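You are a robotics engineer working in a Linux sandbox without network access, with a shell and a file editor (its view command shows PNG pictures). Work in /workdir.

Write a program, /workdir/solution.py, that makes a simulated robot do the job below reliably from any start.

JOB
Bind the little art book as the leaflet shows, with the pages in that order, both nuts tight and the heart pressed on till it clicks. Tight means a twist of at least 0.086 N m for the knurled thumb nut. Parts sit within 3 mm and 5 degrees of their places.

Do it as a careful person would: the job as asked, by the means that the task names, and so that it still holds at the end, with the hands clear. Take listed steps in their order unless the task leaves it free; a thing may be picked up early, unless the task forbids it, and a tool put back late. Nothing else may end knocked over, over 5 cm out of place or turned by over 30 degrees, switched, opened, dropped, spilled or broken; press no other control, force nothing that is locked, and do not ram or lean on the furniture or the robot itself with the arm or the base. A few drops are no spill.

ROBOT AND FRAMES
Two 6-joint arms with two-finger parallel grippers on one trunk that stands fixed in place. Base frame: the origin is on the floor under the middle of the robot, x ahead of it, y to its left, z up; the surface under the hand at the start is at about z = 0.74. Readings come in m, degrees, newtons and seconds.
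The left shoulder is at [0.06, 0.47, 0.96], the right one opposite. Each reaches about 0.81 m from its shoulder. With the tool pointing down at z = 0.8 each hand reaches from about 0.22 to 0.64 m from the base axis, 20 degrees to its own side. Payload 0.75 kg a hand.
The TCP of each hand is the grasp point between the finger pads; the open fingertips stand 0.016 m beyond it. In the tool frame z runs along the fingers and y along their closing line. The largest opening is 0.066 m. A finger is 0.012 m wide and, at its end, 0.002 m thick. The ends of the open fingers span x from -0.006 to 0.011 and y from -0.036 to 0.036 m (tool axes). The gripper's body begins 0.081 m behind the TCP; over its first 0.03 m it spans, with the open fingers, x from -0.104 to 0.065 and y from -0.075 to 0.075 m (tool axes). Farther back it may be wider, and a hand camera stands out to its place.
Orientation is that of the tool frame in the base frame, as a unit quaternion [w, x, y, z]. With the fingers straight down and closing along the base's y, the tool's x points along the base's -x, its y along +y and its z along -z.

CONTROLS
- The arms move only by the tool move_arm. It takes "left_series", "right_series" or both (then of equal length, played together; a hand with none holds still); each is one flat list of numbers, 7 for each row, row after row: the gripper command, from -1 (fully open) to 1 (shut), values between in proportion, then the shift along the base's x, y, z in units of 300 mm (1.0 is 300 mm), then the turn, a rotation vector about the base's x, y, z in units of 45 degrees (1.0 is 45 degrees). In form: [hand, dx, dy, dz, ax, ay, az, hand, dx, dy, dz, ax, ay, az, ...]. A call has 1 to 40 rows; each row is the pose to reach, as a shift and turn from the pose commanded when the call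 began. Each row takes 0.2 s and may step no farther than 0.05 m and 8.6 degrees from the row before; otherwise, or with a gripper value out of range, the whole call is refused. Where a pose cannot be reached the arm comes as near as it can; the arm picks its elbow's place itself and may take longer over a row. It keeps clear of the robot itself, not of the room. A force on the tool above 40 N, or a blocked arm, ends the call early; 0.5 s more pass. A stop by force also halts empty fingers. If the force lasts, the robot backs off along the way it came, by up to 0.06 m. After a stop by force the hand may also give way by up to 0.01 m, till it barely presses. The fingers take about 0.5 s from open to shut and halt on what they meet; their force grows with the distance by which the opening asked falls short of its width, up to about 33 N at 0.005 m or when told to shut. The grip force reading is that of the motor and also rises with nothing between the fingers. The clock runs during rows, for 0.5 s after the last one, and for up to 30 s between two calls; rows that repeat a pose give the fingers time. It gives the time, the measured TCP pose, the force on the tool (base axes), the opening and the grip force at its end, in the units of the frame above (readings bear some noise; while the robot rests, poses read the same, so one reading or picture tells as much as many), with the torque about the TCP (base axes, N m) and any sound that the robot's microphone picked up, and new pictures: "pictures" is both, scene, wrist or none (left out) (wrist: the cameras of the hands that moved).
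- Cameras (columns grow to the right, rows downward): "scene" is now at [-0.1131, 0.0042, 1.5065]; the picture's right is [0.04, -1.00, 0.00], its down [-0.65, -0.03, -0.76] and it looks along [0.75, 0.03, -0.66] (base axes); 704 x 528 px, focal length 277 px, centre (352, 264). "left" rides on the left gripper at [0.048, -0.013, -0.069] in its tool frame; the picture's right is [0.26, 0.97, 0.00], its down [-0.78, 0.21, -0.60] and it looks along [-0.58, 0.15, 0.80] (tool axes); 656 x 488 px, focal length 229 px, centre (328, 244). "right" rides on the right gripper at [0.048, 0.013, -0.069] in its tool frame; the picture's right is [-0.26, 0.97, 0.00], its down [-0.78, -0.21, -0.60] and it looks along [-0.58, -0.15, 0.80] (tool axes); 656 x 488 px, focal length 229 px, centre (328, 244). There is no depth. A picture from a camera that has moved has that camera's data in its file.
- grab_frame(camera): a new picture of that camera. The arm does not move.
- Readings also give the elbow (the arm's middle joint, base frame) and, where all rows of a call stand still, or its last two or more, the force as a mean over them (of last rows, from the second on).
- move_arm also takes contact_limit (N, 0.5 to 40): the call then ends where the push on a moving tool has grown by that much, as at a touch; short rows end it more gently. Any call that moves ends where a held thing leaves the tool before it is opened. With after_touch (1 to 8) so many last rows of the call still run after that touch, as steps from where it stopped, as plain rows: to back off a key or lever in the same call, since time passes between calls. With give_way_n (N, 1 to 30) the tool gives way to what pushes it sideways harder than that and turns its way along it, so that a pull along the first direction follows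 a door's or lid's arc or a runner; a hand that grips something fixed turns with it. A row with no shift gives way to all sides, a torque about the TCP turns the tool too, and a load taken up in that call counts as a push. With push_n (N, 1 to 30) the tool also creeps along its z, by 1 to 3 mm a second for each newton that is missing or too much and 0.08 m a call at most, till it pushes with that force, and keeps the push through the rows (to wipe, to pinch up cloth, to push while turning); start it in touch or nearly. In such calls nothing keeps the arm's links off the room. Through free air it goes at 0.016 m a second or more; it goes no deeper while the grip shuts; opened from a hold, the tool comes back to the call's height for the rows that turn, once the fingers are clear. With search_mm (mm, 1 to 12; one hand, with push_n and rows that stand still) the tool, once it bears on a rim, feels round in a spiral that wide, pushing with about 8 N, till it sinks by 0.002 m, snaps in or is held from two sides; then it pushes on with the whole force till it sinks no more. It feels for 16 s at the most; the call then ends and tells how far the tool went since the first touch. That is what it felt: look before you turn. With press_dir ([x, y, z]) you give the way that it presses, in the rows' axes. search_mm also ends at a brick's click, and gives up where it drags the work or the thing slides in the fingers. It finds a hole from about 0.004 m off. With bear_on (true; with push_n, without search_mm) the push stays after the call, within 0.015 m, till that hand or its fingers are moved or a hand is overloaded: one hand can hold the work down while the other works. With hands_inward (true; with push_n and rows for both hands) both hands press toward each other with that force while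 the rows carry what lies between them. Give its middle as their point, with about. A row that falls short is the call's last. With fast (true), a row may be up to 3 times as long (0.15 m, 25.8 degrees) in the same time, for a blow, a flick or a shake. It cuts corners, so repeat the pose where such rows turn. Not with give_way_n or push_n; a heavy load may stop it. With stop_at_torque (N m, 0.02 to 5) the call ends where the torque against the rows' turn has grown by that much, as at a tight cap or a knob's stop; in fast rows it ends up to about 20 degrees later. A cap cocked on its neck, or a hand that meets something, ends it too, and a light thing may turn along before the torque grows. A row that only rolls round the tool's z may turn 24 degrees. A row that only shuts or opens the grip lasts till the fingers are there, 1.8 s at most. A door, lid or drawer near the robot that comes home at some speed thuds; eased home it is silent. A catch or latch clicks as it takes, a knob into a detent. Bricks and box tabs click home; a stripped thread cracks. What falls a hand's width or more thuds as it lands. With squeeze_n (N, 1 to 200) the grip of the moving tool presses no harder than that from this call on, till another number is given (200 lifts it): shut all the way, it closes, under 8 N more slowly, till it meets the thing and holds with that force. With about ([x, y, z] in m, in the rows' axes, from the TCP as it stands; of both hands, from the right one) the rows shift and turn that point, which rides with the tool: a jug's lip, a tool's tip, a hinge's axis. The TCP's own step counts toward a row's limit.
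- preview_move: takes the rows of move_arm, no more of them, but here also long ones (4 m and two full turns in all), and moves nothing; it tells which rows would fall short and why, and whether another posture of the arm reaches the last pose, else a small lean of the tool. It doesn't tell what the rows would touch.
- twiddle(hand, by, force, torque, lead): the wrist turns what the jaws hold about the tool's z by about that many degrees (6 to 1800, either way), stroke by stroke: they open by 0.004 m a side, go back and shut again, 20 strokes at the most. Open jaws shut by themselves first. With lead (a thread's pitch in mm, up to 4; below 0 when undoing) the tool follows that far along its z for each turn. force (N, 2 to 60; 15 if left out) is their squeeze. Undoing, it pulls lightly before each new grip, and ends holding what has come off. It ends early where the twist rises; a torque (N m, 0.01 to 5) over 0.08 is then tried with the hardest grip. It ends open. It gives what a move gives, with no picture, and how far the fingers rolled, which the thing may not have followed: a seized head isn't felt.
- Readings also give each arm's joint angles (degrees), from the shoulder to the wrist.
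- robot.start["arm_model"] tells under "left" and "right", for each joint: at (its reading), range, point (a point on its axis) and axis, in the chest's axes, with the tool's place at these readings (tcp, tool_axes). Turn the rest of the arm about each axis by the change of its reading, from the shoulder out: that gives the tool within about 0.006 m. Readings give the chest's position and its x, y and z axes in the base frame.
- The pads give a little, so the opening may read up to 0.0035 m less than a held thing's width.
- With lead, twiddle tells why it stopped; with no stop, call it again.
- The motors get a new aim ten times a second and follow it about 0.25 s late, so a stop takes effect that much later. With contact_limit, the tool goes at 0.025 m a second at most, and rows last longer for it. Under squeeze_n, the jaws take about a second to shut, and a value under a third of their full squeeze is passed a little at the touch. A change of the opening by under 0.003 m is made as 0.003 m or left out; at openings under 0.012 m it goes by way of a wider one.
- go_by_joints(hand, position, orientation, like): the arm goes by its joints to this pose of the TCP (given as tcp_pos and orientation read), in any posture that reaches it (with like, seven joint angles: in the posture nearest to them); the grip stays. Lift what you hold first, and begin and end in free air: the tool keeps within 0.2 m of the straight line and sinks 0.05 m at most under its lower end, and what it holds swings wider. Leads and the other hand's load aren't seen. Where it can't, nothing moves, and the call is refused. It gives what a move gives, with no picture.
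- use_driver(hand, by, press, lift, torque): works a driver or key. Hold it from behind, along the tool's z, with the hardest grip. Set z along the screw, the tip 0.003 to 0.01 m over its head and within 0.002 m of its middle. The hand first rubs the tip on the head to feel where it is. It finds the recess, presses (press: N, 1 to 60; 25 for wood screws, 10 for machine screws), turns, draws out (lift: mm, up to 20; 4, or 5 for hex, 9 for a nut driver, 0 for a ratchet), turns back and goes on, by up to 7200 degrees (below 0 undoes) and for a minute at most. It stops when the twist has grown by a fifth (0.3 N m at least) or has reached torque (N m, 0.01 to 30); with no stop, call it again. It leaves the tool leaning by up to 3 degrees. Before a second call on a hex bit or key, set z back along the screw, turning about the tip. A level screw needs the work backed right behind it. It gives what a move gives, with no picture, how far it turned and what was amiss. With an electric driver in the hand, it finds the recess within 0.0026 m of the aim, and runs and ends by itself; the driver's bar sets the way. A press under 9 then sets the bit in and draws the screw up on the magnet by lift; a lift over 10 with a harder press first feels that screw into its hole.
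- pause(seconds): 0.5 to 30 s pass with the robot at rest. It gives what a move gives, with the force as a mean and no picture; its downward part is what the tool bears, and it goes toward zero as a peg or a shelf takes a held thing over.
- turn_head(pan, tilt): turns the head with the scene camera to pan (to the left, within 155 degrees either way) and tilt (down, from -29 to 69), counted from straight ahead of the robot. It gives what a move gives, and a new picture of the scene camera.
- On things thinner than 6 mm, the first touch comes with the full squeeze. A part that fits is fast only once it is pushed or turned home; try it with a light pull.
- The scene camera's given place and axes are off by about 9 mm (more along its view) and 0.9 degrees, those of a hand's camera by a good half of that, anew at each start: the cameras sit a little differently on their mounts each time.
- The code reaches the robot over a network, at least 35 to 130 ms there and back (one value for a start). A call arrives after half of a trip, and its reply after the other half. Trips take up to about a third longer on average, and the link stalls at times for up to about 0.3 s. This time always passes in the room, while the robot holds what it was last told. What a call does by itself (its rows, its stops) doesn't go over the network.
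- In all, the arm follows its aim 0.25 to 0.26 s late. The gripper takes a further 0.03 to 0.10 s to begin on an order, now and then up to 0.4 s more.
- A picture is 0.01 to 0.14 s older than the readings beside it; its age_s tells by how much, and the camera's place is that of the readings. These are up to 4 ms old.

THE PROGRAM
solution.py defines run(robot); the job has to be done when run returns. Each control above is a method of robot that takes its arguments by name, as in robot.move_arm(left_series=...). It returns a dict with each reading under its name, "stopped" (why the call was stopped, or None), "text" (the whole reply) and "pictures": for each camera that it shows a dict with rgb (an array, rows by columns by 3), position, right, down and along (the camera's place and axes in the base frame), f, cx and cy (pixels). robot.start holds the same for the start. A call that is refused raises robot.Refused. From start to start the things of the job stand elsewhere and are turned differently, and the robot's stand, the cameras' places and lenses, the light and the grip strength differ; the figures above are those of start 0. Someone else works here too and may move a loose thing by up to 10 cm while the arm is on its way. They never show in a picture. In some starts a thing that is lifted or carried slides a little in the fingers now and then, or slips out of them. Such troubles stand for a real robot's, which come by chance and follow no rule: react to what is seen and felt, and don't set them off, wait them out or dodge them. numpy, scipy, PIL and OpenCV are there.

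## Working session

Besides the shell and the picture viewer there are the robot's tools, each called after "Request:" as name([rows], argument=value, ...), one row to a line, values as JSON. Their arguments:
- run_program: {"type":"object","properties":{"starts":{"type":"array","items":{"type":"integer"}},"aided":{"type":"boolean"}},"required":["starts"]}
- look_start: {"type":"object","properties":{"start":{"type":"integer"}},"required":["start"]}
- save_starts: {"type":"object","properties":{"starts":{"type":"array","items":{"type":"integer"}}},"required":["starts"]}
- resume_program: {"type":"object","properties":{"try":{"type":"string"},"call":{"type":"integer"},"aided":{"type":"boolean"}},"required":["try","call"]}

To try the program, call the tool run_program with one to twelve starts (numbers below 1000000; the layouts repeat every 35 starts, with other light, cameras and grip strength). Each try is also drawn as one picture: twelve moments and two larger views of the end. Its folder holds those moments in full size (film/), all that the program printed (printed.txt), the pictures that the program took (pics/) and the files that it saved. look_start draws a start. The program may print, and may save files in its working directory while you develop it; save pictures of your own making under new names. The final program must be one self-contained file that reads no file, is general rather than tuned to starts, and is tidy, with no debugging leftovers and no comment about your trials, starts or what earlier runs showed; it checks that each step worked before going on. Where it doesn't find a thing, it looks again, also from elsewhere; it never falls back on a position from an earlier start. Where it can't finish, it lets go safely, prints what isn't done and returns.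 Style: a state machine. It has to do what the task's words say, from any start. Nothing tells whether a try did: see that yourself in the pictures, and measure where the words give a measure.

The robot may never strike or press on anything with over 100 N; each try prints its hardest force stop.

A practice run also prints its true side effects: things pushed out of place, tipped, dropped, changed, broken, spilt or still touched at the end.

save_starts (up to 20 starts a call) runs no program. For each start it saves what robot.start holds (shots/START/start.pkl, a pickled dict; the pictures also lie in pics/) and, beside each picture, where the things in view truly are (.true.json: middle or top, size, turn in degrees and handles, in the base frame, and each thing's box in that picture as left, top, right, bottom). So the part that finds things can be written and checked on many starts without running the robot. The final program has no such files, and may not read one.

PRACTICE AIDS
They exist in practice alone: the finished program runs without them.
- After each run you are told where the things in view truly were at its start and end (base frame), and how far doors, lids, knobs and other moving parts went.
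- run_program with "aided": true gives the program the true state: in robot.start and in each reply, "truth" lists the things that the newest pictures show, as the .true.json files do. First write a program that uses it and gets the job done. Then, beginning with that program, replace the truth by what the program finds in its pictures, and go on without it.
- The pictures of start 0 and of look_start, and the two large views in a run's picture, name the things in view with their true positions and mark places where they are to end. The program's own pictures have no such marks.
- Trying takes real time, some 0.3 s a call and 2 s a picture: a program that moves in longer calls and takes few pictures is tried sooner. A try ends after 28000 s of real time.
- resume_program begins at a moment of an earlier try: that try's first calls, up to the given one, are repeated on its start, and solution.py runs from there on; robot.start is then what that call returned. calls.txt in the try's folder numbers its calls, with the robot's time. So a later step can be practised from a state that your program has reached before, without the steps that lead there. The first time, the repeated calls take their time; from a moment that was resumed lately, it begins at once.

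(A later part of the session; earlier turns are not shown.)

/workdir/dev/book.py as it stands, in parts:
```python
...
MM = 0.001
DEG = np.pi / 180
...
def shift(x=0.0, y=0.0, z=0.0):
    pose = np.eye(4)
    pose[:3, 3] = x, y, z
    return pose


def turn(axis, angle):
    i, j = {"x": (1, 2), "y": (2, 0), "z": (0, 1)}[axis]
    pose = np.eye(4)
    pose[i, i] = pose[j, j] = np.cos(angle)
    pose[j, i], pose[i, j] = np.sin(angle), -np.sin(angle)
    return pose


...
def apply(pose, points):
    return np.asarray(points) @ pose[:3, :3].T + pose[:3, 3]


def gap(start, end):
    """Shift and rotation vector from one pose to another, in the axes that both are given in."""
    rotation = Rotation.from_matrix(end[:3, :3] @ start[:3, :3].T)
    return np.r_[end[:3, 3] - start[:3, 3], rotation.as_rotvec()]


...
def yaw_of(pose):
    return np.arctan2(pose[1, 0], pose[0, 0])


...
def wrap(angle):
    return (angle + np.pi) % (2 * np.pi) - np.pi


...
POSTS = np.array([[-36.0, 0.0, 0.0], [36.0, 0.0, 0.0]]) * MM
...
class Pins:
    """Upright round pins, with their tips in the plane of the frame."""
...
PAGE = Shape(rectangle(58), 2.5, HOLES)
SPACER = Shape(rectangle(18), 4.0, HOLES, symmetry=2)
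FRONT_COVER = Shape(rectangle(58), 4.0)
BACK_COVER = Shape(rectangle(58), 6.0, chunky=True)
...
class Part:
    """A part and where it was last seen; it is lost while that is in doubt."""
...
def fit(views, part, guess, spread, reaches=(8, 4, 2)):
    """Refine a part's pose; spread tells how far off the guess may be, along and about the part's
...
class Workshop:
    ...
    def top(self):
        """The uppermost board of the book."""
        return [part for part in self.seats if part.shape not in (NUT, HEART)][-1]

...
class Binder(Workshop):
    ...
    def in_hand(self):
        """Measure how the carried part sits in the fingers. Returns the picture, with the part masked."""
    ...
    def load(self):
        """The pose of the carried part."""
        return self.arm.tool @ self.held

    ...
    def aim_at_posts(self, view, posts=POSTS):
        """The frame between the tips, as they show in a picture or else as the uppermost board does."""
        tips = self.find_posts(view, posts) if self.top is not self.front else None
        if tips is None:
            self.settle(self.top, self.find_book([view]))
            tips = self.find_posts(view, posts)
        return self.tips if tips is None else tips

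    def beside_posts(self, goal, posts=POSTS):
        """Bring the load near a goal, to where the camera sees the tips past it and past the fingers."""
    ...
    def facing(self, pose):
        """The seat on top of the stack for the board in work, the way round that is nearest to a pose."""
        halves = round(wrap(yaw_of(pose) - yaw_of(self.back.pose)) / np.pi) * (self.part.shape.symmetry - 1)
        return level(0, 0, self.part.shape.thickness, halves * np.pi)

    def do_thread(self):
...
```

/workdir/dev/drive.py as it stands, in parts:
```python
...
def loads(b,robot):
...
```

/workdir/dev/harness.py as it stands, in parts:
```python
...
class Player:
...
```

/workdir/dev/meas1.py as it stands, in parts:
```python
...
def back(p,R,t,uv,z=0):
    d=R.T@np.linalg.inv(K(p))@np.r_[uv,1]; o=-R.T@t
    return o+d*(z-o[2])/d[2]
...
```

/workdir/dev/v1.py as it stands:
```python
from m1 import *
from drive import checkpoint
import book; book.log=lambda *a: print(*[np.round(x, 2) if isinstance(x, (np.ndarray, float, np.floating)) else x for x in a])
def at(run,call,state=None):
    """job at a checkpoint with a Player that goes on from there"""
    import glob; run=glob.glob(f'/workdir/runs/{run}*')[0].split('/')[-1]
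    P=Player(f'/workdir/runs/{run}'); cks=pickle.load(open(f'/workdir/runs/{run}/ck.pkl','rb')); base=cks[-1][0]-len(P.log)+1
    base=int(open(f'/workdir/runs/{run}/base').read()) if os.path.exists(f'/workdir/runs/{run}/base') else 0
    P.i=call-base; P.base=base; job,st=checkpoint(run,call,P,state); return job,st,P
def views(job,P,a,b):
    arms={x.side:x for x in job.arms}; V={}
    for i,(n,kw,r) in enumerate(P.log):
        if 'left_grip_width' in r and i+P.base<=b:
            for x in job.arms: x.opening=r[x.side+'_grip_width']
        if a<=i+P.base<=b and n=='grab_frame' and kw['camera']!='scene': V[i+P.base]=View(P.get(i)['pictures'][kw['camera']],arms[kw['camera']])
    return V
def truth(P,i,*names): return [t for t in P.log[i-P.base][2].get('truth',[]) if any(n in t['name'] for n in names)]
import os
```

```bash
cd /workdir && grep -v "  home " runs/036_start7/notes.txt | awk '/PLAN red page/{p=1} p' | cut -c1-170 | head -48; echo ======; grep -v "  home " runs/036_start11/notes.txt | awk '/held thing left/{p=1} p' | grep -v "examine" | cut -c1-170 | head -20;  echo ...; grep -v "  home \|examine" runs/036_start11/notes.txt | tail -64 | cut -c1-170
```

```text
PLAN red page left direct [393.67 566.09 755.5 ] [385.11 286.87 796.5 ] 0.02
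@ 607 LOOK 591
   examine red page 2 145 0.85 7.41 [414.26 566.36 755.04] [ -0.18  -0.11 -89.69]
  seen [ 0.59  0.17 -0.46] [-0.11  0.18  0.01]
@ 613 PICK 595
    homed left 1.5 [1.06 0.51 1.12] [-0.27 -0.32 -0.38]
  sunk -0.23 [ 1.09 -0.83  0.23]
  gripped 57.3 14.8
  lifted 57.3
@ 624 THREAD 602
  in hand 74 0.91 [ 0.07 -0.58 -0.4 ] [0.5  0.19 0.43]
  beside 63.22 [-36.  12.  20.] -0.0
  in hand 70 0.86 [ 0.    0.08 -0.13] [-0.08  0.07  0.02]
  posts 18 0.53 [-0.94  0.02 -2.02] -0.42
    homed left 1.7 [0.89 0.09 0.22] [-0.25  0.02 -0.31]
    homed left 1.7 [-0.08  0.64  0.08] [-0.29  0.23 -0.48]
    homed left 1.7 [0.32 1.15 0.06] [-0.21  0.41 -0.12]
  caught 10.75 [-0.77 -1.13 -0.81] [-1.3  0.1  8.8]
  caught 8.93 [-3.06 -2.39  1.08] [-1.6 -0.1 11.1]
  caught 4.01 [-1.66 -1.59  5.96] [-2.2 -0.4 10.7]
@ 650 SEAT 652
  seated 74 0.86 [-8.   2.5 -2.7] [-0.27  0.38  0.85]
  seated 133 0.83 [-8.17  2.28 -1.7 ] [-0.15 -0.28  0.83]
@ 657 SEARCH 657
   examine spacer 1 35 0.47 2.5 [389.22 286.58 791.35] [ -1.36   1.1  103.5 ]
   examine nut 2 36 0.72 2.9 [450.15 221.98 754.49] [ -4.92 -14.4   17.65]
   examine red page 3 13 0.06 5.35 [326.17 280.8  755.92] [  6.13  -1.77 110.57]
   examine red page 2 124 0.86 -1.81 [375.83 288.89 791.77] [  0.45   0.08 -76.62]
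   examine red page 2 120 0.83 -1.81 [375.83 288.89 791.76] [  0.42   0.08 -76.63]
  searched 0.12 4 ['red page']
   examine spacer 4 133 0.44 2.5 [389.03 287.03 789.96] [ -0.22   0.2  103.45]
   examine front cover 2 91 0.78 2.84 [498.51  66.9  756.31] [  1.37  -0.61 -92.04]
   examine nut 6 109 0.57 3.62 [512.43 379.25 757.34] [ 4.37 10.17  0.26]
   examine nut 5 76 0.52 3.4 [449.86 221.81 756.59] [-1.04  1.98 16.8 ]
   examine heart 5 98 0.64 3.2 [350.77 160.91 756.28] [ 2.21 -1.17 43.1 ]
   examine red page 6 15 0.04 0.47 [389.82 298.12 753.89] [ -0.55   0.02 -82.77]
   examine red page 5 228 0.64 -1.72 [375.93 288.61 791.92] [  0.54   0.15 -76.62]
   examine red page 4 196 0.66 -1.57 [375.91 288.63 791.87] [  0.53   0.1  -76.61]
  searched 0.25 12 ['red page']
   examine spacer 5 161 0.43 2.5 [389.04 287.   789.96] [ -0.55   0.16 103.43]
   examine spacer 3 195 0.95 38.68 [236.86 -69.55 756.98] [-0.18  0.14 88.28]
   examine front cover 6 199 0.58 2.88 [499.1   66.79 756.38] [ -0.04   0.21 -91.7 ]
   examine nut 6 111 0.58 3.61 [512.47 379.14 757.35] [ 5.32 10.12  0.26]
   examine nut 6 84 0.47 3.28 [449.52 221.73 756.8 ] [-1.12  0.38 16.8 ]
   examine heart 6 105 0.57 3.22 [350.71 160.91 756.19] [ 1.68 -1.   42.9 ]
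   examine red page 6 21 0.05 10.05 [327.06 281.56 754.63] [ -3.16  -0.35 108.82]
   examine red page 6 278 0.62 -1.81 [375.93 288.62 792.01] [  0.61   0.16 -76.6 ]
   examine red page 5 257 0.66 -1.78 [375.97 288.58 792.  ] [  0.57   0.14 -76.62]
======
   STOPPED stopped in row 7 (right hand): the held thing left the tool; the commanded pose is now the measured one []
SETBACK THREAD Setback('a move was cut short: stopped in row 7 (right hand): the held thing left the tool; the commanded pose is now the measured one') 
@ 295 RECOVER 339
@ 298 SEAT 340
  seated 6 0.08 [-5.43  0.26 22.55] [ -0.22   3.37 -13.74]
  seated 25 0.16 [ 3.75 -1.1  14.75] [15.95  9.21  9.8 ]
@ 305 SEARCH 346
  searched 0.12 4 []
@ 318 LOCATE 358
  located [ 0.   -0.04 -0.87] [0.2  0.52 0.2 ]
@ 323 PLAN 362
PLAN spacer right direct [ 294.06 -262.9   757.  ] [308.58  45.2  768.  ] 0.0
@ 323 LOOK 362
  seen [0.09 0.12 0.14] [-0.09  0.48 -0.  ]
@ 329 PICK 367
    homed right 1.5 [-0.07 -0.59  0.75] [ 0.37 -0.18 -0.23]
  sunk -0.51 [0.76 0.05 0.51]
  gripped 17.3 12.8
  lifted 17.3
@ 341 THREAD 372
...
  book 43 0.75 [ 5.66  3.25 -1.07] [-0.05  0.19 -1.2 ]
  posts 28 0.82 [-0.31 -0.42 -0.01] 0.41
    homed right 2.6 [ 0.8   0.31 -0.07] [ 0.17 -0.12  0.01]
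    homed right 2.6 [ 0.81 -0.7  -0.49] [ 0.06 -0.1   0.11]
    homed right 2.6 [-0.15 -0.79 -0.04] [-0.1   0.01  0.15]
  caught 4.63 [ 0.07  0.25 12.33] [-2.  -2.7  7.3]
  caught 4.24 [-1.37 -1.41 12.75] [-2.3 -4.9 12. ]
  caught 4.56 [-2.69 -3.08 12.42] [-1.4 -3.4 12.5]
  caught 4.32 [-3.45 -4.82 12.65] [-2.4 -7.7 17.3]
  caught 4.27 [-4.95 -6.78 12.71] [-2.8 -4.7 17. ]
SETBACK THREAD Setback('the holes have missed the posts') 
@ 758 RECOVER 771
@ 759 SET_DOWN 774
  in hand 31 0.53 [ 0.15  0.27 -0.11] [ 2.44  0.55 -1.7 ]
    homed right 1.5 [ 0.17 -0.45  0.01] [0.09 0.4  0.36]
  set down 2.19
@ 772 SEARCH 791
  searched 0.12 4 ['spacer']
@ 785 LOCATE 802
  located [-0.53 -0.26 -1.48] [0.11 0.61 0.16]
@ 790 PLAN 805
PLAN spacer right direct [ 264.25 -263.78  756.51] [322.36  52.69 794.  ] 0.81
@ 790 LOOK 805
  seen [-0.12 -0.01  0.18] [ 0.03  1.33 -0.12]
@ 796 PICK 810
    homed right 1.5 [ 0.74 -0.58 -0.06] [ 0.25 -0.06  0.18]
  sunk 0.06 [ 1.22  1.26 -0.06]
  gripped 17.2 15.7
  lifted 17.2
@ 807 THREAD 815
  in hand 34 0.61 [-0.16 -0.81  0.39] [-0.34 -0.69 -0.11]
  beside 50.95 [-36. -30.  20.] -0.0
  in hand 42 0.75 [ 0.02  0.02 -0.19] [ 0.2   0.86 -0.1 ]
  posts 24 0.71 [-0.66  0.16 -0.94] -0.44
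    homed right 2.3 [-0.1  -0.45  0.94] [ 0.09 -0.11  0.19]
  caught 4.52 [-0.67 -0.92  5.44] [-2.7 -5.   9.1]
@ 824 SEAT 844
  seated 73 0.96 [ 2.31  1.11 -0.78] [ 0.27  0.84 -1.23]
  posts 29 0.85 [ 0.62  0.02 -1.38] -0.33
@ 826 PLAN 845
PLAN red page left direct [393.17 376.39 755.5 ] [324.57  53.99 796.5 ] 0.01
@ 826 LOOK 845
  seen [ 0.17 -0.05 -0.45] [ 0.17  0.06 -0.02]
@ 832 PICK 850
    homed left 1.5 [-0.75  0.18 -0.38] [-0.16  0.03 -0.24]
  sunk 0.06 [-0.55  0.51 -0.06]
  gripped 57.3 12.4
  lifted 57.3
@ 843 THREAD 857
  in hand 76 0.96 [ 0.13 -0.11  0.08] [-0.02 -0.13 -0.08]
  beside 65.46 [-36.  42.  35.] 0.0
  in hand 76 0.96 [-0.05  0.05 -0.13] [-0.07  0.21  0.  ]
  posts 33 0.97 [-0.02  0.22 -0.31] 0.24
    homed left 1.8 [-0.42 -0.04  0.92] [0.02 0.03 0.14]
@ 857 SEAT 868
  seated 84 0.91 [-0.34  0.06 -1.54] [ 0.18 -0.01 -0.05]
  posts 14 0.41 [-0.11 -0.57 -0.19] 0.06
@ 859 PLAN 869
@ 859 SEARCH 869
  searched 0.12 4 ['spacer']
  searched 0.25 10 ['spacer']
  searched 0.9 18 ['spacer']
@ 916 FINISH 916
@ 917 DONE 919
```

```bash
cd /workdir && grep -v "  home " runs/036_start11/notes.txt | awk '/PLAN purple/{p=1} p' | cut -c1-170 | awk '/@ 318/{exit} 1' | tail -42; echo; grep "PLAN \|SETBACK\|searched" runs/036_start11/notes.txt | grep -v "^@" | cut -c1-150
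```

```text
@ 232 THREAD 278
  in hand 73 0.92 [ 0.07 -1.03  0.82] [-0.09  0.12 -0.34]
  beside 62.36 [-30.  42.  35.] -0.0
  in hand 70 0.89 [0.15 0.38 0.03] [-0.65  0.42  0.14]
  posts 26 0.76 [ 0.51  0.11 -0.52] 0.41
    homed left 1.8 [-0.36  0.05  1.13] [ 0.28  0.13 -0.47]
@ 250 SEAT 290
  seated 79 0.86 [ 0.27  1.54 -0.84] [ 0.17 -1.35  0.82]
  posts 11 0.32 [-0.08 -1.   -0.41] 0.07
@ 252 PLAN 290
PLAN spacer right direct [ 524.03 -265.62  757.  ] [308.82  44.66 768.  ] 0.0
@ 252 LOOK 291
   examine spacer 2 137 0.98 35.02 [ 524.   -265.88  756.39] [ 0.18  0.03 89.36]
  seen [-0.03 -0.26 -0.61] [-0.03  0.18 -0.03]
@ 258 PICK 297
    homed right 1.9 [-0.81 -0.38 -0.23] [-0.03 -0.08  0.13]
  sunk -0.72 [ 0.36 -0.02  0.72]
  gripped 17.3 12.8
  lifted 17.3
@ 269 THREAD 303
  in hand 50 0.93 [0.12 0.1  0.2 ] [ 0.34  0.01 -0.02]
  beside 50.95 [-36. -30.  20.] 0.0
  in hand 35 0.65 [0.15 0.02 0.02] [-0.12  0.91  0.14]
  posts 21 0.62 [-0.52 -0.3  -0.91] -0.44
    homed right 2.7 [ 0.28  1.03 -0.46] [-0.1   0.18  0.27]
    homed right 2.7 [-0.1   0.7   0.42] [-0.17  0.28  0.04]
    homed right 2.7 [-0.96 -0.48 -0.11] [-0.31  0.37 -0.12]
  caught 11.36 [-0.64 -1.88 -1.42] [-0.5 -1.   6. ]
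  caught 11.18 [-0.4  -2.59 -1.19] [-3.1 -6.2 10. ]
  caught 10.66 [-1.79 -3.37 -0.67] [-2.1 -4.7 12.2]
  caught 9.76 [-4.49 -5.16  0.22] [-2.4 -4.8 13. ]
   STOPPED stopped in row 7 (right hand): the held thing left the tool; the commanded pose is now the measured one []
SETBACK THREAD Setback('a move was cut short: stopped in row 7 (right hand): the held thing left the tool; the commanded pose is now the measured one') 
@ 295 RECOVER 339
@ 298 SEAT 340
  seated 6 0.08 [-5.43  0.26 22.55] [ -0.22   3.37 -13.74]
  seated 25 0.16 [ 3.75 -1.1  14.75] [15.95  9.21  9.8 ]
@ 305 SEARCH 346
   examine purple page 2 82 0.77 2.5 [308.58  45.24 759.01] [  2.32  -0.13 -89.12]
   examine nut 2 40 0.7 2.38 [320.25 124.51 757.76] [ 0.74 -2.23 17.17]
   examine spacer 4 203 0.91 19.89 [326.71  49.19 752.39] [17.41  0.03 90.53]
  searched 0.12 4 []

PLAN back cover left direct [539.13 159.79 751.49] [306.42  42.35 752.  ] 0.43
PLAN blue page left direct [391.74 231.28 755.5 ] [306.66  43.07 757.02] 0.0
PLAN spacer right direct [ 432.15 -264.53  757.  ] [307.27  43.39 761.5 ] 0.0
PLAN purple page left direct [293.25 377.45 755.5 ] [307.99  43.   764.  ] 0.0
PLAN spacer right direct [ 524.03 -265.62  757.  ] [308.82  44.66 768.  ] 0.0
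SETBACK THREAD Setback('a move was cut short: stopped in row 7 (right hand): the held thing left the tool; the commanded pose is now the measured one'
  searched 0.12 4 []
PLAN spacer right direct [ 294.06 -262.9   757.  ] [308.58  45.2  768.  ] 0.0
PLAN pink page right direct [ 387.88 -118.85  755.5 ] [307.38  44.1  770.5 ] 0.0
PLAN spacer right direct [ 386.08 -263.95  757.  ] [308.48  43.96 774.5 ] 0.0
PLAN orange page left direct [493.17 375.34 755.5 ] [308.97  43.17 777.  ] 0.01
PLAN spacer right direct [ 478.09 -265.07  757.  ] [308.55  44.24 781.  ] 0.0
PLAN yellow page right direct [ 287.77 -117.78  755.5 ] [308.76  44.32 783.5 ] 0.0
PLAN spacer right direct [ 340.09 -263.4   757.  ] [309.3   40.59 787.5 ] 0.0
PLAN green page left direct [291.73 232.36 755.5 ] [310.81  41.65 790.  ] 0.0
PLAN spacer right by_drag [ 247.97 -262.35  757.  ] [ 267.97 -262.58  757.  ] 0.23
PLAN spacer right direct [ 267.97 -262.58  756.8 ] [312.12  42.68 794.  ] 0.31
SETBACK THREAD Setback('the holes have missed the posts') 
SETBACK THREAD Setback('the book is not where it was') 
SETBACK THREAD Setback('the holes have missed the posts') 
  searched 0.12 4 ['spacer']
PLAN spacer right direct [ 264.25 -263.78  756.51] [322.36  52.69 794.  ] 0.81
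PLAN red page left direct [393.17 376.39 755.5 ] [324.57  53.99 796.5 ] 0.01
  searched 0.12 4 ['spacer']
  searched 0.25 10 ['spacer']
  searched 0.9 18 ['spacer']
```

View /workdir/runs/036_start11/film.png

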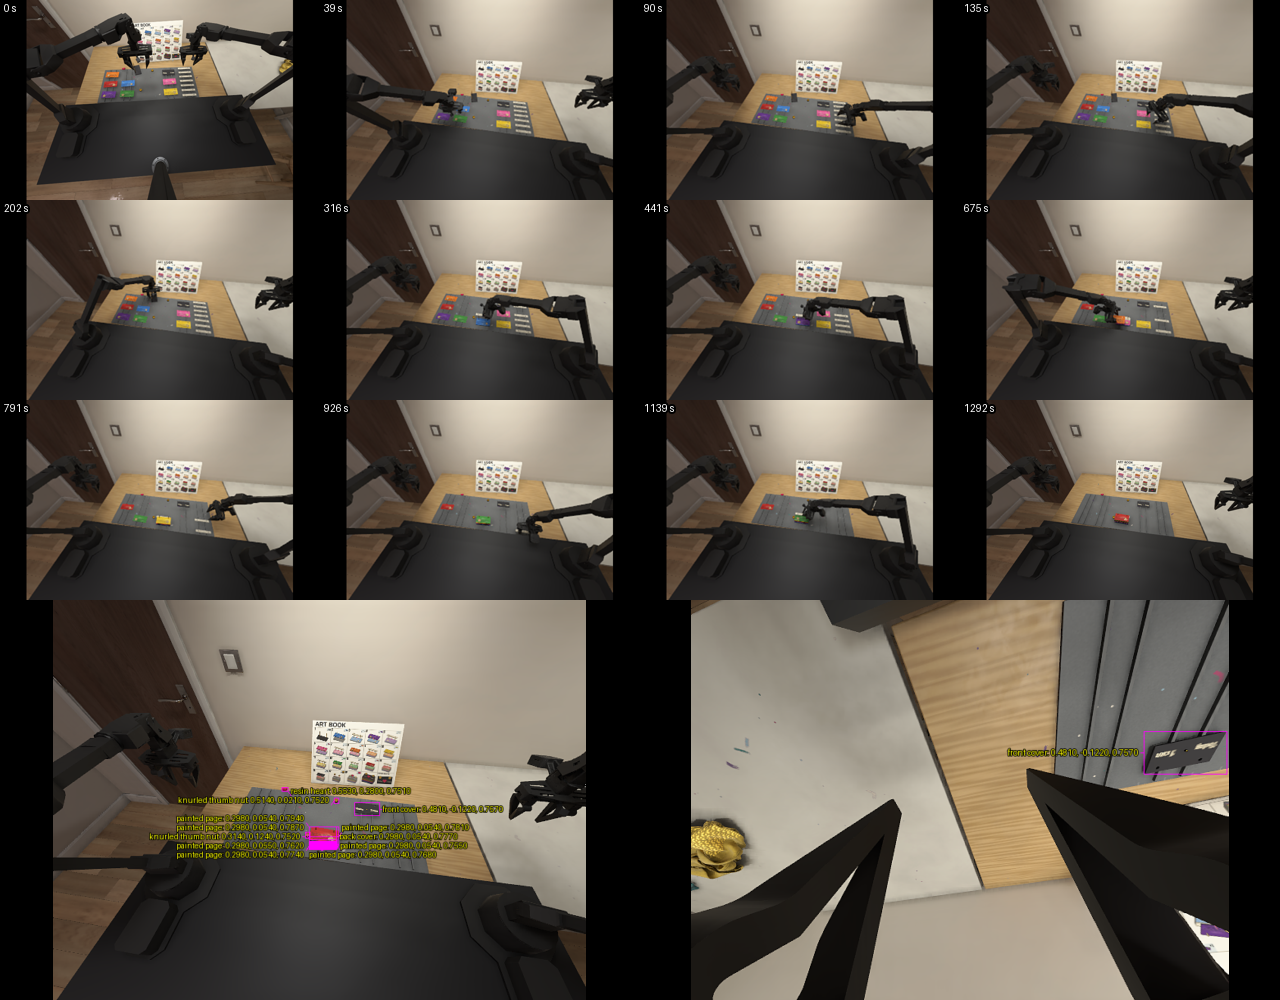

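```bash
cd /workdir && cat > dev/s1.py <<'E'
import re,sys,glob,numpy as np
rows=[]
for f in sorted(sum([glob.glob(f'runs/{a}*/notes.txt') for a in sys.argv[1:]],[])):
    cur=None; part=side=None
    for l in open(f):
        n=[float(x) for x in re.findall(r'-?\d+\.?\d*',l)]
        if l.startswith('PLAN'): part=l.split()[1]; side='L' if ' left ' in l else 'R'
        if l.startswith('@'):
            st=l.split()[2]
            if cur and st not in('SEAT',) and 'seat' in cur or cur and st in('RECOVER','SEARCH'): rows.append(cur); cur=None
            if st=='THREAD': cur=dict(f=f.split('/')[1],part=part,side=side,call=n[0],homed=[],caught=[])
        elif cur is not None:
            if 'homed' in l and 'seat' not in cur: cur['homed'].append(n)
            if 'caught' in l: cur['caught'].append(n)
            if l.startswith('  posts') and not cur['homed']: cur['posts']=n
            if 'seated' in l: cur.setdefault('seat',[]).append(n)
print(len(rows))
for side in 'LR':
  for kind in('spacer','front','page'):
    R=[r for r in rows if r['side']==side and (r['part'] if r['part'] in('spacer','front') else 'page')==kind]
    if not R: continue
    first=[r['caught'][0][3] if r['caught'] else None for r in R]
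    print(side,kind,len(R),'free',sum(x is None for x in first),'tips',sum(x is not None and x<3 for x in first),'ledge',sum(x is not None and 3<=x<9 for x in first),'deep',sum(x is not None and x>=9 for x in first),
      'wiggles',np.bincount([len(r['caught']) for r in R]),'tries',np.bincount([len(r['homed']) for r in R]),'helps',np.bincount([len(r.get('seat',[])) for r in R]))
H=np.array([h[1:3] for r in rows for h in r['homed']]); print('homed mean',H.mean(0),'sd',H.std(0),'<.6',np.mean(np.hypot(*H.T)<.6))
if __name__=='__main__':
  for r in rows:
    if r['caught'] and r['caught'][0][3]<3: print(r['f'],r['call'],r['part'],r['side'],'posts',r['posts'][1:],'homed',r['homed'][-1][1:3],r['homed'][-1][6],[tuple(c[1:4]) for c in r['caught']])
E
python3 dev/s1.py 036 035
```

```text
105
L spacer 13 free 9 tips 0 ledge 4 deep 0 wiggles [9 2 2] tries [0 8 3 2] helps [ 0 13]
L page 41 free 28 tips 1 ledge 9 deep 3 wiggles [28  9  3  1] tries [ 0 23  9  9] helps [ 0 40  1]
R spacer 38 free 13 tips 11 ledge 11 deep 3 wiggles [13 11  7  3  2  2] tries [ 1 17  9 11] helps [ 4 33  1]
R front 4 free 4 tips 0 ledge 0 deep 0 wiggles [4] tries [0 3 1] helps [0 4]
R page 9 free 5 tips 3 ledge 1 deep 0 wiggles [5 2 0 2] tries [0 5 2 2] helps [0 9]
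homed mean [0.08954545 0.20477273] sd [0.47451269 0.52474664] <.6 0.5113636363636364
035_start14 290.0 spacer R posts [0.74, 0.17, 0.88, -0.48, -0.31] homed [-0.3, 0.35] -0.06 [(-1.68, -0.66, -0.15), (-1.6, 1.22, 20.69)]
035_start14 335.0 pink R posts [0.88, -0.16, -0.23, -0.71, -0.36] homed [-0.45, 0.32] -0.04 [(-1.32, -1.04, 1.92), (-2.07, 1.3, 21.93), (-1.42, 1.48, 36.04)]
035_start14 375.0 spacer R posts [0.88, -0.07, -0.13, -0.81, 0.21] homed [-0.1, 0.49] 0.26 [(-0.45, -0.22, 0.22)]
035_start14 495.0 yellow R posts [0.82, -0.26, -0.16, -0.79, -0.24] homed [-0.07, 0.08] 0.15 [(-1.6, -1.11, -0.32), (-1.6, -0.03, 7.37), (-2.41, 2.18, 22.28)]
035_start14 699.0 spacer R posts [0.88, 0.24, 0.73, -0.86, -0.22] homed [-0.12, 1.1] 0.21 [(-1.62, -0.69, -1.24), (-0.53, 1.12, 7.78)]
036_start11 181.0 spacer R posts [0.62, 0.07, 0.39, -0.82, -0.36] homed [-0.11, -0.42] 0.01 [(-1.03, -0.38, -1.09), (-2.58, -0.73, 5.4), (-1.45, 0.42, 29.28)]
036_start11 269.0 spacer R posts [0.62, -0.52, -0.3, -0.91, -0.44] homed [-0.96, -0.48] -0.12 [(-0.64, -1.88, -1.42), (-0.4, -2.59, -1.19), (-1.79, -3.37, -0.67), (-4.49, -5.16, 0.22)]
036_start11 423.0 spacer R posts [0.85, -0.03, 0.79, -1.34, -0.02] homed [0.0, 0.15] 0.12 [(-0.55, -0.1, -1.6), (-1.1, 0.86, 15.49), (-0.99, 1.84, 21.32), (-0.7, 2.13, 33.55)]
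036_start11 507.0 spacer R posts [0.74, -0.1, 0.39, -0.84, -0.42] homed [-0.33, 0.13] -0.02 [(-0.77, -0.52, -0.6), (-0.77, 0.26, 5.56)]
036_start14 374.0 pink R posts [0.91, -0.04, 0.49, -1.18, 0.39] homed [-0.72, -0.22] 0.19 [(-2.14, -0.69, -1.29)]
036_start14 422.0 spacer R posts [0.74, 0.1, -0.12, -1.13, 0.02] homed [-0.18, -0.21] 0.16 [(-0.28, -0.27, -0.62), (-0.02, 1.21, 5.12), (-0.89, 1.89, 27.57)]
036_start14 531.0 spacer R posts [0.79, -0.23, 0.76, -0.29, -0.36] homed [-0.57, 0.04] 0.37 [(-1.45, -1.45, 0.24)]
036_start14 809.0 spacer R posts [0.85, -0.03, 0.18, -0.96, -0.52] homed [0.01, -0.2] 0.07 [(-1.31, -0.67, -0.45)]
036_start15 397.0 spacer R posts [0.71, 0.88, 0.99, -0.16, 0.76] homed [0.29, -0.01] -0.11 [(-0.13, -0.31, -0.08), (-0.24, 0.75, 15.8), (-0.57, 1.69, 30.36)]
036_start7 624.0 red L posts [0.53, -0.94, 0.02, -2.02, -0.42] homed [0.32, 1.15] -0.12 [(-0.77, -1.13, -0.81), (-3.06, -2.39, 1.08), (-1.66, -1.59, 5.96)]
```

```bash
cd /workdir && python3 - <<'E'
import pickle
L=pickle.load(open('runs/036_start11/rec.pkl','rb'))
for i in range(269,292):
    n,kw,r=L[i]; t=r.get('truth')
    print(i,n,None if t is None else [(x['name'][:6],x['centre'],x.get('yaw')) for x in t if ('spacer' in x['name'] and x['centre'][2]>.77) or 'back' in x['name']])
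print(L[270][2]['truth'][0])
E
```

```text
269 move_arm [('back c', [0.282, 0.043, 0.777], -90.0), ('spacer', [0.516, -0.268, 0.784], -91.0)]
270 grab_frame [('back c', [0.282, 0.043, 0.777], -90.0), ('spacer', [0.516, -0.268, 0.784], -91.0)]
271 move_arm [('back c', [0.282, 0.043, 0.777], -90.0), ('spacer', [0.266, 0.015, 0.828], -89.0)]
272 grab_frame [('back c', [0.282, 0.043, 0.777], -90.0), ('spacer', [0.266, 0.015, 0.828], -89.0)]
273 move_arm [('back c', [0.282, 0.043, 0.777], -90.0), ('spacer', [0.301, 0.048, 0.825], -90.0)]
274 move_arm [('back c', [0.282, 0.043, 0.777], -90.0), ('spacer', [0.302, 0.045, 0.819], -90.0)]
275 move_arm [('back c', [0.282, 0.043, 0.777], -90.0), ('spacer', [0.303, 0.044, 0.814], -90.0)]
276 move_arm [('back c', [0.282, 0.043, 0.777], -90.0), ('spacer', [0.302, 0.043, 0.811], -90.0)]
277 move_arm [('back c', [0.282, 0.043, 0.777], -90.0), ('spacer', [0.302, 0.043, 0.81], -90.0)]
278 move_arm [('back c', [0.282, 0.043, 0.777], -90.0), ('spacer', [0.3, 0.048, 0.825], -90.0)]
279 move_arm [('back c', [0.282, 0.043, 0.777], -90.0), ('spacer', [0.302, 0.045, 0.819], -90.0)]
280 move_arm [('back c', [0.282, 0.043, 0.777], -90.0), ('spacer', [0.302, 0.045, 0.814], -90.0)]
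281 move_arm [('back c', [0.282, 0.043, 0.777], -90.0), ('spacer', [0.301, 0.044, 0.812], -90.0)]
282 move_arm [('back c', [0.282, 0.043, 0.777], -90.0), ('spacer', [0.302, 0.043, 0.809], -90.0)]
283 move_arm [('back c', [0.282, 0.043, 0.777], -90.0), ('spacer', [0.301, 0.047, 0.825], -90.0)]
284 move_arm [('back c', [0.282, 0.043, 0.777], -90.0), ('spacer', [0.302, 0.045, 0.819], -90.0)]
285 move_arm [('back c', [0.282, 0.043, 0.777], -90.0), ('spacer', [0.301, 0.045, 0.813], -90.0)]
286 move_arm [('back c', [0.282, 0.043, 0.777], -90.0), ('spacer', [0.302, 0.044, 0.812], -90.0)]
287 move_arm [('back c', [0.282, 0.043, 0.777], -90.0), ('spacer', [0.302, 0.045, 0.81], -90.0)]
288 move_arm [('back c', [0.282, 0.043, 0.777], -90.0), ('spacer', [0.302, 0.045, 0.809], -90.0)]
289 move_arm [('back c', [0.282, 0.043, 0.777], -90.0), ('spacer', [0.302, 0.046, 0.809], -90.0)]
290 move_arm [('back c', [0.282, 0.043, 0.777], -90.0), ('spacer', [0.302, 0.046, 0.809], -90.0)]
291 move_arm [('back c', [0.282, 0.043, 0.777], -90.0), ('spacer', [0.303, 0.047, 0.809], -90.0)]
{'name': 'back cover', 'centre': [0.282, 0.043, 0.777], 'size': [0.11, 0.058, 0.061], 'yaw': -90.0, 'tilt': 0, 'foot_top_z': [0.746, 0.807]}
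```

```bash
cd /workdir/dev && cp book.py book_036.py && cat > s2.py <<'E'
from v1 import *
import book,glob
from harness import End
book.log=lambda *a:None
out=[]
for run in sorted(glob.glob('/workdir/runs/036*')):
    name=run.split('/')[-1]; cks=pickle.load(open(run+'/ck.pkl','rb')); P=Player(run)
    from drive import loads
    for n,s,b in cks:
        if s!='THREAD': continue
        P.i=n; job,st=loads(b,P); arm=job.arm; rec=[]; goal=[]
        on=arm.note
        def note(r):
            on(r); 
            if goal: rec.append((P.i,job.load.copy(),r['truth'],arm.force.copy(),len(goal)))
            return r
        arm.note=note; oh=arm.home_in
        def hi(g,*a,**k):
            goal.append(g); m=oh(g,*a,**k); goal.append(g); return m
        arm.home_in=hi
        try: job.do_thread()
        except (Setback,End): pass
        if not goal: continue
        g=goal[0]; sh=job.part.shape; key={PAGE:'page',SPACER:'spacer',FRONT_COVER:'front'}[sh]
        d=[];bk=None
        for i,load,T,f,ph in rec:
            if ph>1: break
            m=apply(load,sh.middle); c=[t for t in T if key in t['name'] and np.linalg.norm(np.array(t['centre'])-m)<.015]
            if c: d.append(np.r_[np.array(c[0]['centre'])-m,wrap(2*(c[0]['yaw']*DEG-yaw_of(load)))/2])
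            b_=[t for t in T if 'back' in t['name']]
            if b_ and bk is None: bk=b_[0]
        if not d or bk is None: continue
        d=np.mean(d,0); e=np.r_[np.array(bk['centre'])-apply(g@(turn('z',np.pi) if abs(wrap(yaw_of(g)-yaw_of(job.back.pose)))>2 else np.eye(4)),BACK_COVER.middle),wrap(2*(bk['yaw']*DEG-yaw_of(g)))/2]
        after=[(np.round((l-g)[:3,3]*1000,1),round(f[2],1)) for i,l,T,f,ph in rec if ph>1][:3]
        last=[(l-g)[:3,3]*1000 for i,l,T,f,ph in rec if ph==1][-1]
        out.append((name,n,arm.side,key,(d-e)[:2]*1000,(d-e)[3]/DEG,last,after,(d-e)[2]*1000,job.move.hold.tool))
pickle.dump(out,open('/tmp/s2.pkl','wb'))
for side in('left','right'):
    for key in('page','spacer','front'):
        for name in sorted({o[0] for o in out}):
            X=np.array([np.r_[o[4],o[5]] for o in out if o[2]==side and o[3]==key and o[0]==name])
            if len(X): print(side,key,name,len(X),X.mean(0),X.std(0))
E
python3 s2.py
```

```text
left page 036_start0 1 [-1.   -0.31  0.21] [0. 0. 0.]
left page 036_start1 5 [ 0.66 -0.17  0.16] [0.13 0.18 0.23]
left page 036_start11 5 [-0.82 -0.23  0.41] [0.35 0.4  0.48]
left page 036_start14 5 [-0.49  0.36  0.03] [0.25 0.41 0.17]
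left page 036_start15 6 [ 0.44  0.48 -0.14] [0.43 0.25 0.39]
left page 036_start4 7 [-0.65  0.17 -0.16] [0.2  0.28 0.14]
left page 036_start7 7 [-0.75  0.65 -0.5 ] [0.43 0.45 0.39]
left spacer 036_start4 7 [-0.64  0.08 -0.21] [0.28 0.38 0.6 ]
left spacer 036_start7 6 [-0.51  0.94 -0.36] [0.28 0.54 0.54]
right page 036_start1 2 [-0.39 -0.23 -0.08] [0.07 0.07 0.17]
right page 036_start11 2 [0.38 1.11 0.05] [0.04 0.04 0.18]
right page 036_start14 2 [0.54 0.59 0.13] [0.03 0.22 0.08]
right page 036_start15 1 [ 0.78 -1.48  0.63] [0. 0. 0.]
right spacer 036_start1 7 [-0.37 -0.03 -0.07] [0.43 0.29 0.62]
right spacer 036_start11 9 [ 0.05  0.74 -0.19] [0.36 0.29 0.4 ]
right spacer 036_start14 7 [ 0.41  0.62 -0.3 ] [0.34 0.45 0.47]
right spacer 036_start15 7 [ 0.32 -0.69  0.45] [0.23 0.26 0.58]
right front 036_start1 1 [-0.86  0.29 -1.57] [0. 0. 0.]
right front 036_start14 1 [ 0.07  0.33 -1.09] [0. 0. 0.]
right front 036_start15 1 [-1.01 -1.05  0.78] [0. 0. 0.]
```

```bash
cd /workdir/dev && python3 - <<'E'
import pickle,numpy as np
np.set_printoptions(precision=1,suppress=True,linewidth=200,sign=' ',floatmode='fixed')
out=pickle.load(open('/tmp/s2.pkl','rb'))
from collections import defaultdict
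m=defaultdict(list)
for o in out: m[o[0],o[2],o[3]].append(o[4])
for o in out:
    if o[2]=='right': print(o[0][4:],int(o[1]),o[3],'bias',o[4],'%.1f dz %.1f'%(o[5],o[8]),'homed',o[6],'true',o[6][:2]+o[4],*[f'{a} {f}' for a,f in o[7]], 'lean %.0f'%np.degrees(np.arccos(-o[9][2,2])))
E
```

```text
start1 216 spacer bias [ 0.2 -0.4] 0.9 dz 31.4 homed [ 0.2 -0.2 -0.3] true [ 0.4 -0.6] [ 0.6 -0.9 -5.3] 1.1 [ 0.5 -1.0 -9.3] 0.7 [  0.6  -0.7 -12.0] 0.9 lean 20
start1 296 spacer bias [-1.2 -0.1] 0.5 dz 32.1 homed [-0.4 -0.4  0.4] true [-1.5 -0.5] [-0.2  0.0 -2.3] 2.0 [ 0.3  0.0 -6.1] 0.5 [ 0.4 -0.6 -9.8] 0.8 lean 20
start1 353 page bias [-0.3 -0.3] 0.1 dz 34.2 homed [ 0.2  0.3 -0.0] true [-0.1 -0.0] [ 0.5  0.2 -3.8] 1.0 [ 0.6  0.6 -7.2] 1.9 [  0.6   0.7 -11.9] 0.9 lean 20
start1 389 spacer bias [-0.5 -0.5] -0.1 dz 33.8 homed [ 0.1 -0.3 -0.3] true [-0.4 -0.8] [ 0.5 -0.5 -4.2] 1.8 [ 0.7 -0.3 -8.1] 1.0 [  0.6  -0.3 -11.2] 0.5 lean 20
start1 472 spacer bias [-0.7  0.2] -0.1 dz 33.6 homed [-0.4 -0.1  0.0] true [-1.0  0.1] [ 0.2  0.1 -4.6] 0.8 [ 0.3 -0.2 -7.9] 1.6 [  0.4  -0.2 -11.1] 1.2 lean 20
start1 509 page bias [-0.5 -0.2] -0.3 dz 35.4 homed [ 0.2  0.1  0.2] true [-0.3 -0.0] [ 0.2  0.2 -4.4] 0.5 [ 0.1  0.6 -7.7] 1.5 [ 0.2  0.5 -9.3] 1.8 lean 20
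start1 550 spacer bias [-0.2  0.1] -0.8 dz 33.9 homed [-0.2  0.2 -0.6] true [-0.4  0.3] [ 0.2  0.2 -4.2] 0.8 [-0.2 -0.2 -7.9] 1.9 [  0.0  -0.2 -10.0] 5.1 lean 20
start1 629 spacer bias [ 0.1  0.3] 0.2 dz 32.7 homed [-0.3  0.3 -0.5] true [-0.2  0.6] [-0.1 -0.4 -3.9] 1.4 [-0.1 -0.3 -7.7] 2.8 [  0.2   0.2 -12.2] 1.6 lean 20
start1 722 spacer bias [-0.3  0.2] -1.0 dz 32.8 homed [ 0.1  0.2 -0.8] true [-0.2  0.4] [-0.2 -0.6 -4.5] 1.2 [-0.1 -0.8 -8.3] 1.1 [ -0.2  -0.5 -11.0] 0.6 lean 20
start1 754 front bias [-0.9  0.3] -1.6 dz 36.4 homed [-0.1  0.4  0.6] true [-0.9  0.7] [ 0.4  0.1 -2.7] 0.8 [ 0.5 -0.2 -7.3] 1.5 [ 0.4  0.2 -8.0] 2.6 lean 20
start11 181 spacer bias [-0.4  0.9] 0.1 dz 32.1 homed [-0.3  0.3  0.0] true [-0.7  1.2] [ 1.0  0.4 -0.4] 4.5 [ 1.6 -0.9 -4.8] 0.5 [ 2.1 -0.3 -6.1] 1.0 lean 20
start11 269 spacer bias [-0.4  0.4] -0.0 dz 32.6 homed [ 0.0  1.1  0.1] true [-0.4  1.5] [ 0.6  1.9 -0.1] 6.0 [ 0.4  2.4 -0.1] 6.9 [ 0.4  2.6 -0.3] 10.0 lean 20
start11 341 spacer bias [ 0.7  1.0] 0.0 dz 32.2 homed [-0.2 -0.1  0.5] true [ 0.4  0.9] [-0.1  0.0 -2.9] 0.7 [-0.3 -0.6 -6.8] 0.7 [ -0.0  -0.8 -12.1] 0.4 lean 20
start11 382 page bias [ 0.4  1.1] -0.1 dz 33.9 homed [-0.1  0.1 -0.8] true [ 0.3  1.1] [ 0.5 -0.3 -5.5] 0.4 [ 0.3 -0.6 -9.2] 1.5 [  0.3  -0.8 -12.4] 0.8 lean 20
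start11 423 spacer bias [-0.1  1.2] 0.1 dz 31.4 homed [ 0.1 -0.1  0.4] true [ 0.1  1.1] [ 0.6  0.1  0.1] 5.6 [-0.2 -1.2 -5.8] 0.7 [ 0.6 -0.7 -8.2] 0.9 lean 20
start11 507 spacer bias [-0.1  0.5] -0.1 dz 32.8 homed [ 0.3  0.2  0.0] true [ 0.1  0.7] [ 0.8  0.5 -0.9] 8.4 [ 0.4 -1.0 -6.6] 0.8 [ 0.8 -0.3 -7.1] 3.4 lean 20
start11 547 page bias [ 0.3  1.1] 0.2 dz 34.1 homed [-0.1  0.0 -1.3] true [ 0.3  1.2] [ 0.3  0.0 -4.1] 0.7 [ 0.5  0.3 -6.8] 3.6 [ 0.9  0.5 -7.6] 9.2 lean 20
start11 588 spacer bias [ 0.3  0.3] 0.1 dz 34.0 homed [ 0.7 -0.2 -0.3] true [ 1.0  0.1] [ 0.1 -0.8 -5.2] 1.0 [ 0.2 -0.5 -7.9] 2.8 [ 0.5  0.1 -8.1] 6.8 lean 20
start11 695 spacer bias [ 0.3  0.8] -1.0 dz 32.9 homed [ 0.9 -1.2 -0.0] true [ 1.2 -0.4] [ 0.3 -1.2 -3.9] 1.3 [ 0.8 -0.3 -6.8] 1.8 [ 1.0  0.1 -7.1] 9.5 lean 20
start11 729 spacer bias [-0.2  1.0] -0.0 dz 33.6 homed [-0.6  0.5  0.0] true [-0.8  1.5] [-0.5  0.3 -1.8] 4.0 [-0.3 -0.6 -8.1] 1.1 [ -0.5  -1.0 -11.3] 0.9 lean 20
start11 807 spacer bias [ 0.5  0.5] -0.9 dz 32.9 homed [-0.3  0.3 -0.9] true [ 0.1  0.8] [-0.1 -0.1 -4.9] 1.5 [ 0.3  0.1 -6.6] 3.2 [ 0.7  0.9 -6.9] 9.1 lean 30
start14 240 spacer bias [ 0.5  0.0] 0.3 dz 33.2 homed [-0.3  0.1  0.5] true [ 0.2  0.1] [-0.3 -0.4 -3.8] 0.9 [-0.2 -0.2 -7.0] 1.7 [ 0.2  0.3 -7.9] 3.9 lean 20
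start14 327 spacer bias [ 0.5  1.0] -0.9 dz 33.2 homed [-0.2 -0.7  0.5] true [ 0.4  0.3] [ 0.2 -0.5 -3.9] 1.4 [-0.0 -1.3 -6.9] 2.4 [ 0.2 -0.6 -8.8] 3.5 lean 20
start14 374 page bias [ 0.5  0.8] 0.0 dz 33.7 homed [ 0.2  0.7 -0.0] true [ 0.7  1.6] [ 2.1  0.7 -0.2] 6.9 [ 0.6 -1.4 -7.3] 0.9 [  0.6  -1.8 -11.5] 0.7 lean 20
start14 422 spacer bias [ 1.0  0.6] 0.1 dz 32.4 homed [-0.1  0.3  0.1] true [ 0.9  0.8] [ 0.3  0.3 -0.9] 3.9 [-0.4 -1.7 -6.4] 0.8 [ 0.0 -1.2 -6.6] 3.3 lean 20
start14 531 spacer bias [ 0.1  1.2] -0.6 dz 33.6 homed [ 0.3  0.5 -0.1] true [ 0.4  1.6] [ 0.5  1.0 -1.7] 3.0 [ 1.5  1.4 -1.7] 9.9 [ -0.7  -1.1 -10.4] 0.2 lean 20
start14 574 page bias [ 0.6  0.4] 0.2 dz 34.1 homed [ 0.4 -0.0 -0.7] true [ 0.9  0.3] [ 0.7  0.2 -2.0] 3.2 [ 0.2 -1.1 -8.7] 0.8 [  0.6  -1.1 -10.7] 0.9 lean 20
start14 613 spacer bias [ 0.2 -0.1] -0.1 dz 33.7 homed [-0.0  0.2 -0.1] true [ 0.2  0.1] [ 0.3 -0.3 -4.0] 0.9 [ 0.0 -0.1 -6.9] 1.5 [ 0.4  0.4 -8.1] 4.4 lean 20
start14 683 spacer bias [-0.1  1.1] -0.9 dz 33.2 homed [ 0.5 -0.3  0.5] true [ 0.4  0.8] [-0.1 -0.4 -2.3] 1.7 [ 0.0 -0.9 -7.3] 2.5 [ 0.4 -0.5 -9.1] 4.2 lean 20
start14 809 spacer bias [ 0.6  0.6] 0.1 dz 32.8 homed [-0.2  0.1  0.5] true [ 0.4  0.7] [ 0.2  0.3 -1.1] 5.1 [ 1.3  0.7 -1.1] 8.2 [  0.1  -2.2 -11.2] 0.6 lean 20
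start14 850 front bias [ 0.1  0.3] -1.1 dz 35.2 homed [ 0.5 -0.3  0.5] true [ 0.6  0.1] [ 0.5 -0.2 -1.8] 2.2 [-0.0 -1.0 -6.9] 1.0 [ 0.1 -1.0 -7.7] 3.1 lean 20
start15 243 spacer bias [ 0.3 -0.6] 0.9 dz 33.8 homed [-0.1  0.0  0.2] true [ 0.2 -0.5] [-0.8 -0.2 -4.2] 1.7 [-0.6 -0.3 -7.3] 2.2 [ -0.5  -0.6 -12.7] 0.5 lean 20
start15 320 spacer bias [ 0.3 -0.8] -0.2 dz 33.9 homed [-0.3 -0.2  0.1] true [ 0.0 -0.9] [-0.1  0.1 -3.8] 1.2 [-0.0  0.1 -7.5] 2.0 [ 0.1  0.6 -8.7] 3.6 lean 20
start15 361 page bias [ 0.8 -1.5] 0.6 dz 34.9 homed [ 0.2  0.5  0.2] true [ 1.0 -1.0] [-0.1  0.4 -3.2] 0.6 [-0.2 -0.0 -7.4] 1.3 [-0.1  0.5 -9.8] 2.4 lean 20
start15 397 spacer bias [ 0.8 -0.2] 1.5 dz 33.6 homed [-0.1 -0.3 -0.9] true [ 0.7 -0.5] [ 0.1  0.3 -1.4] 4.6 [-0.8 -2.0 -7.4] 0.4 [-0.0 -1.3 -8.6] 0.9 lean 20
start15 482 spacer bias [-0.0 -0.9] 0.1 dz 33.4 homed [-0.0 -0.1  0.1] true [-0.0 -1.0] [ 0.3 -0.2 -2.9] 0.8 [ 0.0 -0.3 -6.7] 0.9 [ -0.2  -0.4 -12.4] 1.0 lean 25
start15 565 spacer bias [ 0.3 -0.7] 0.9 dz 33.9 homed [-0.3  0.3  0.3] true [ 0.0 -0.4] [-0.1  0.3 -3.3] 2.1 [-0.2  0.3 -7.2] 0.8 [-0.2  0.8 -9.0] 4.0 lean 25
start15 663 spacer bias [ 0.2 -0.6] -0.0 dz 33.7 homed [ 0.0  0.0  0.1] true [ 0.2 -0.6] [ 0.1  0.2 -3.3] 1.6 [ 0.1  0.4 -7.1] 1.2 [ 0.2  0.6 -9.2] 3.2 lean 25
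start15 785 spacer bias [ 0.4 -1.1] -0.0 dz 33.6 homed [-0.3  0.4  0.3] true [ 0.1 -0.7] [-0.1  0.2 -3.7] 1.3 [-0.0  0.4 -7.5] 1.3 [ 0.2  0.9 -9.8] 3.8 lean 25
start15 820 front bias [-1.0 -1.1] 0.8 dz 35.6 homed [ 0.0  0.1  0.4] true [-1.0 -1.0] [ 0.4  0.3 -4.1] 0.9 [ 0.2  0.3 -7.2] 1.6 [ 0.3  0.5 -9.4] 1.4 lean 20
```

```bash
cd /workdir/dev && cat > s3.py <<'E'
from v1 import *
import book,glob
from harness import End
from drive import loads,dumps
book.log=lambda *a:None
out=pickle.load(open('/tmp/s2.pkl','rb')); ev={(o[0],o[1]):o for o in out}; data=[]
for run in sorted(glob.glob('/workdir/runs/036*')):
    name=run.split('/')[-1]; cks=pickle.load(open(run+'/ck.pkl','rb')); P=Player(run)
    for n,s,b in cks:
        if s!='THREAD' or (name,n) not in ev: continue
        P.i=n; job,st=loads(b,P); over=job.facing(job.move.target)
        job.beside_posts(job.tips@over); held0=job.held; view=job.in_hand(); prior=job.tips; top=job.top; toppose=top.pose
        tips=job.aim_at_posts(view)
        arm=job.arm; arm.robot=None; arm.reply=None
        data.append(dict(name=name,n=n,side=arm.side,key=ev[name,n][3],bias=np.r_[ev[name,n][4],ev[name,n][5]],view=view,held0=held0,held=job.held,prior=prior,tips=tips,over=over,part=(job.part.name,job.part.colours),top=(top.name,top.colours,toppose)))
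pickle.dump(data,open('/tmp/s3.pkl','wb'))
E
python3 s3.py; cat > s4.py <<'E'
from m1 import *
import book; book.log=lambda *a:None
data=pickle.load(open('/tmp/s3.pkl','rb'))
def report(tag,f):
    G={}
    for d in data:
        tips=f(d)
        if tips is None: continue
        ch=gap(d['tips'],tips); G.setdefault((d['name'],d['side']),[]).append(np.r_[d['bias']+np.r_[ch[:2]*1000,ch[5]/DEG],(tips[2,3]-.807)*1000])
    M=np.array([np.mean(v,0) for v in G.values() if len(v)>3]); S=np.concatenate([np.array(v)-np.mean(v,0) for v in G.values() if len(v)>3])
    print(tag,'rms of means',np.sqrt((M**2).mean(0)),'sd',S.std(0),len(S)); return M
posts=Part("posts", Pins(POSTS, 2.4 * MM, 5 * MM), ("brass",))
if __name__=='__main__':
    print(report('as is',lambda d:d['tips']).T)
    for xy,z,t,yw in (.7,.5,1e-4,.8),(2,.5,1e-4,.8),(2,2,1e-4,.8),(2,2,1e-4,2),(2,2,.02,2),(2,.1,1e-4,2):
        def f(d):
            tips,c,s=fit([d['view']],posts,d['tips']@shift(z=.807-d['tips'][2,3]),np.array([xy*MM,xy*MM,z*MM,t,t,yw*DEG]),(4,3,2)); return tips if s>.4 else None
        M=report((xy,z,t,yw),f)
        if z==2 and yw==2: print(M.T)
E
python3 s4.py
```

```text
as is rms of means [0.53 0.52 0.29 0.68] sd [0.35 0.36 0.47 0.41] 88
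[[ 0.66 -0.42 -0.82  0.11 -0.49  0.4   0.44  0.23 -0.65 -0.64]
 [-0.17 -0.03 -0.23  0.81  0.36  0.58  0.48 -0.82  0.12  0.78]
 [ 0.16 -0.22  0.41 -0.14  0.03 -0.29 -0.14  0.51 -0.19 -0.44]
 [-0.81 -0.52 -0.61 -0.62 -0.31 -0.71 -0.67 -0.15 -0.52 -1.26]]
(0.7, 0.5, 0.0001, 0.8) rms of means [0.54 0.5  0.31 0.67] sd [0.38 0.39 0.45 0.37] 87
(2, 0.5, 0.0001, 0.8) rms of means [0.53 0.5  0.32 0.66] sd [0.38 0.37 0.46 0.37] 86
(2, 2, 0.0001, 0.8) rms of means [0.49 0.51 0.3  0.9 ] sd [0.38 0.39 0.48 0.58] 86
(2, 2, 0.0001, 2) rms of means [0.5  0.48 0.31 0.94] sd [0.38 0.39 0.49 0.81] 86
[[ 0.65 -0.39 -0.8   0.07 -0.46  0.4   0.51  0.14 -0.65 -0.43]
 [-0.2  -0.11 -0.24  0.87  0.38  0.61  0.49 -0.6   0.11  0.59]
 [ 0.18 -0.23  0.42 -0.24  0.01 -0.32 -0.14  0.55 -0.19 -0.41]
 [-0.91 -1.34 -0.67 -0.75 -0.31 -0.75 -0.78 -0.49 -0.55 -1.83]]
(2, 2, 0.02, 2) rms of means [0.54 0.51 0.29 1.1 ] sd [0.39 0.34 0.53 0.65] 86
[[ 0.7  -0.35 -0.8   0.12 -0.6   0.4   0.85 -0.03 -0.47 -0.4 ]
 [-0.14  0.04 -0.24  0.86  0.36  0.6   0.43 -0.67  0.14  0.79]
 [ 0.1  -0.07  0.41 -0.12  0.22 -0.31  0.48  0.26  0.29 -0.3 ]
 [-1.08 -1.24 -0.67 -0.73 -0.58 -0.83 -1.35 -0.86 -1.04 -1.94]]
(2, 0.1, 0.0001, 2) rms of means [0.56 0.49 0.3  0.11] sd [0.43 0.39 0.45 0.06] 82
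```

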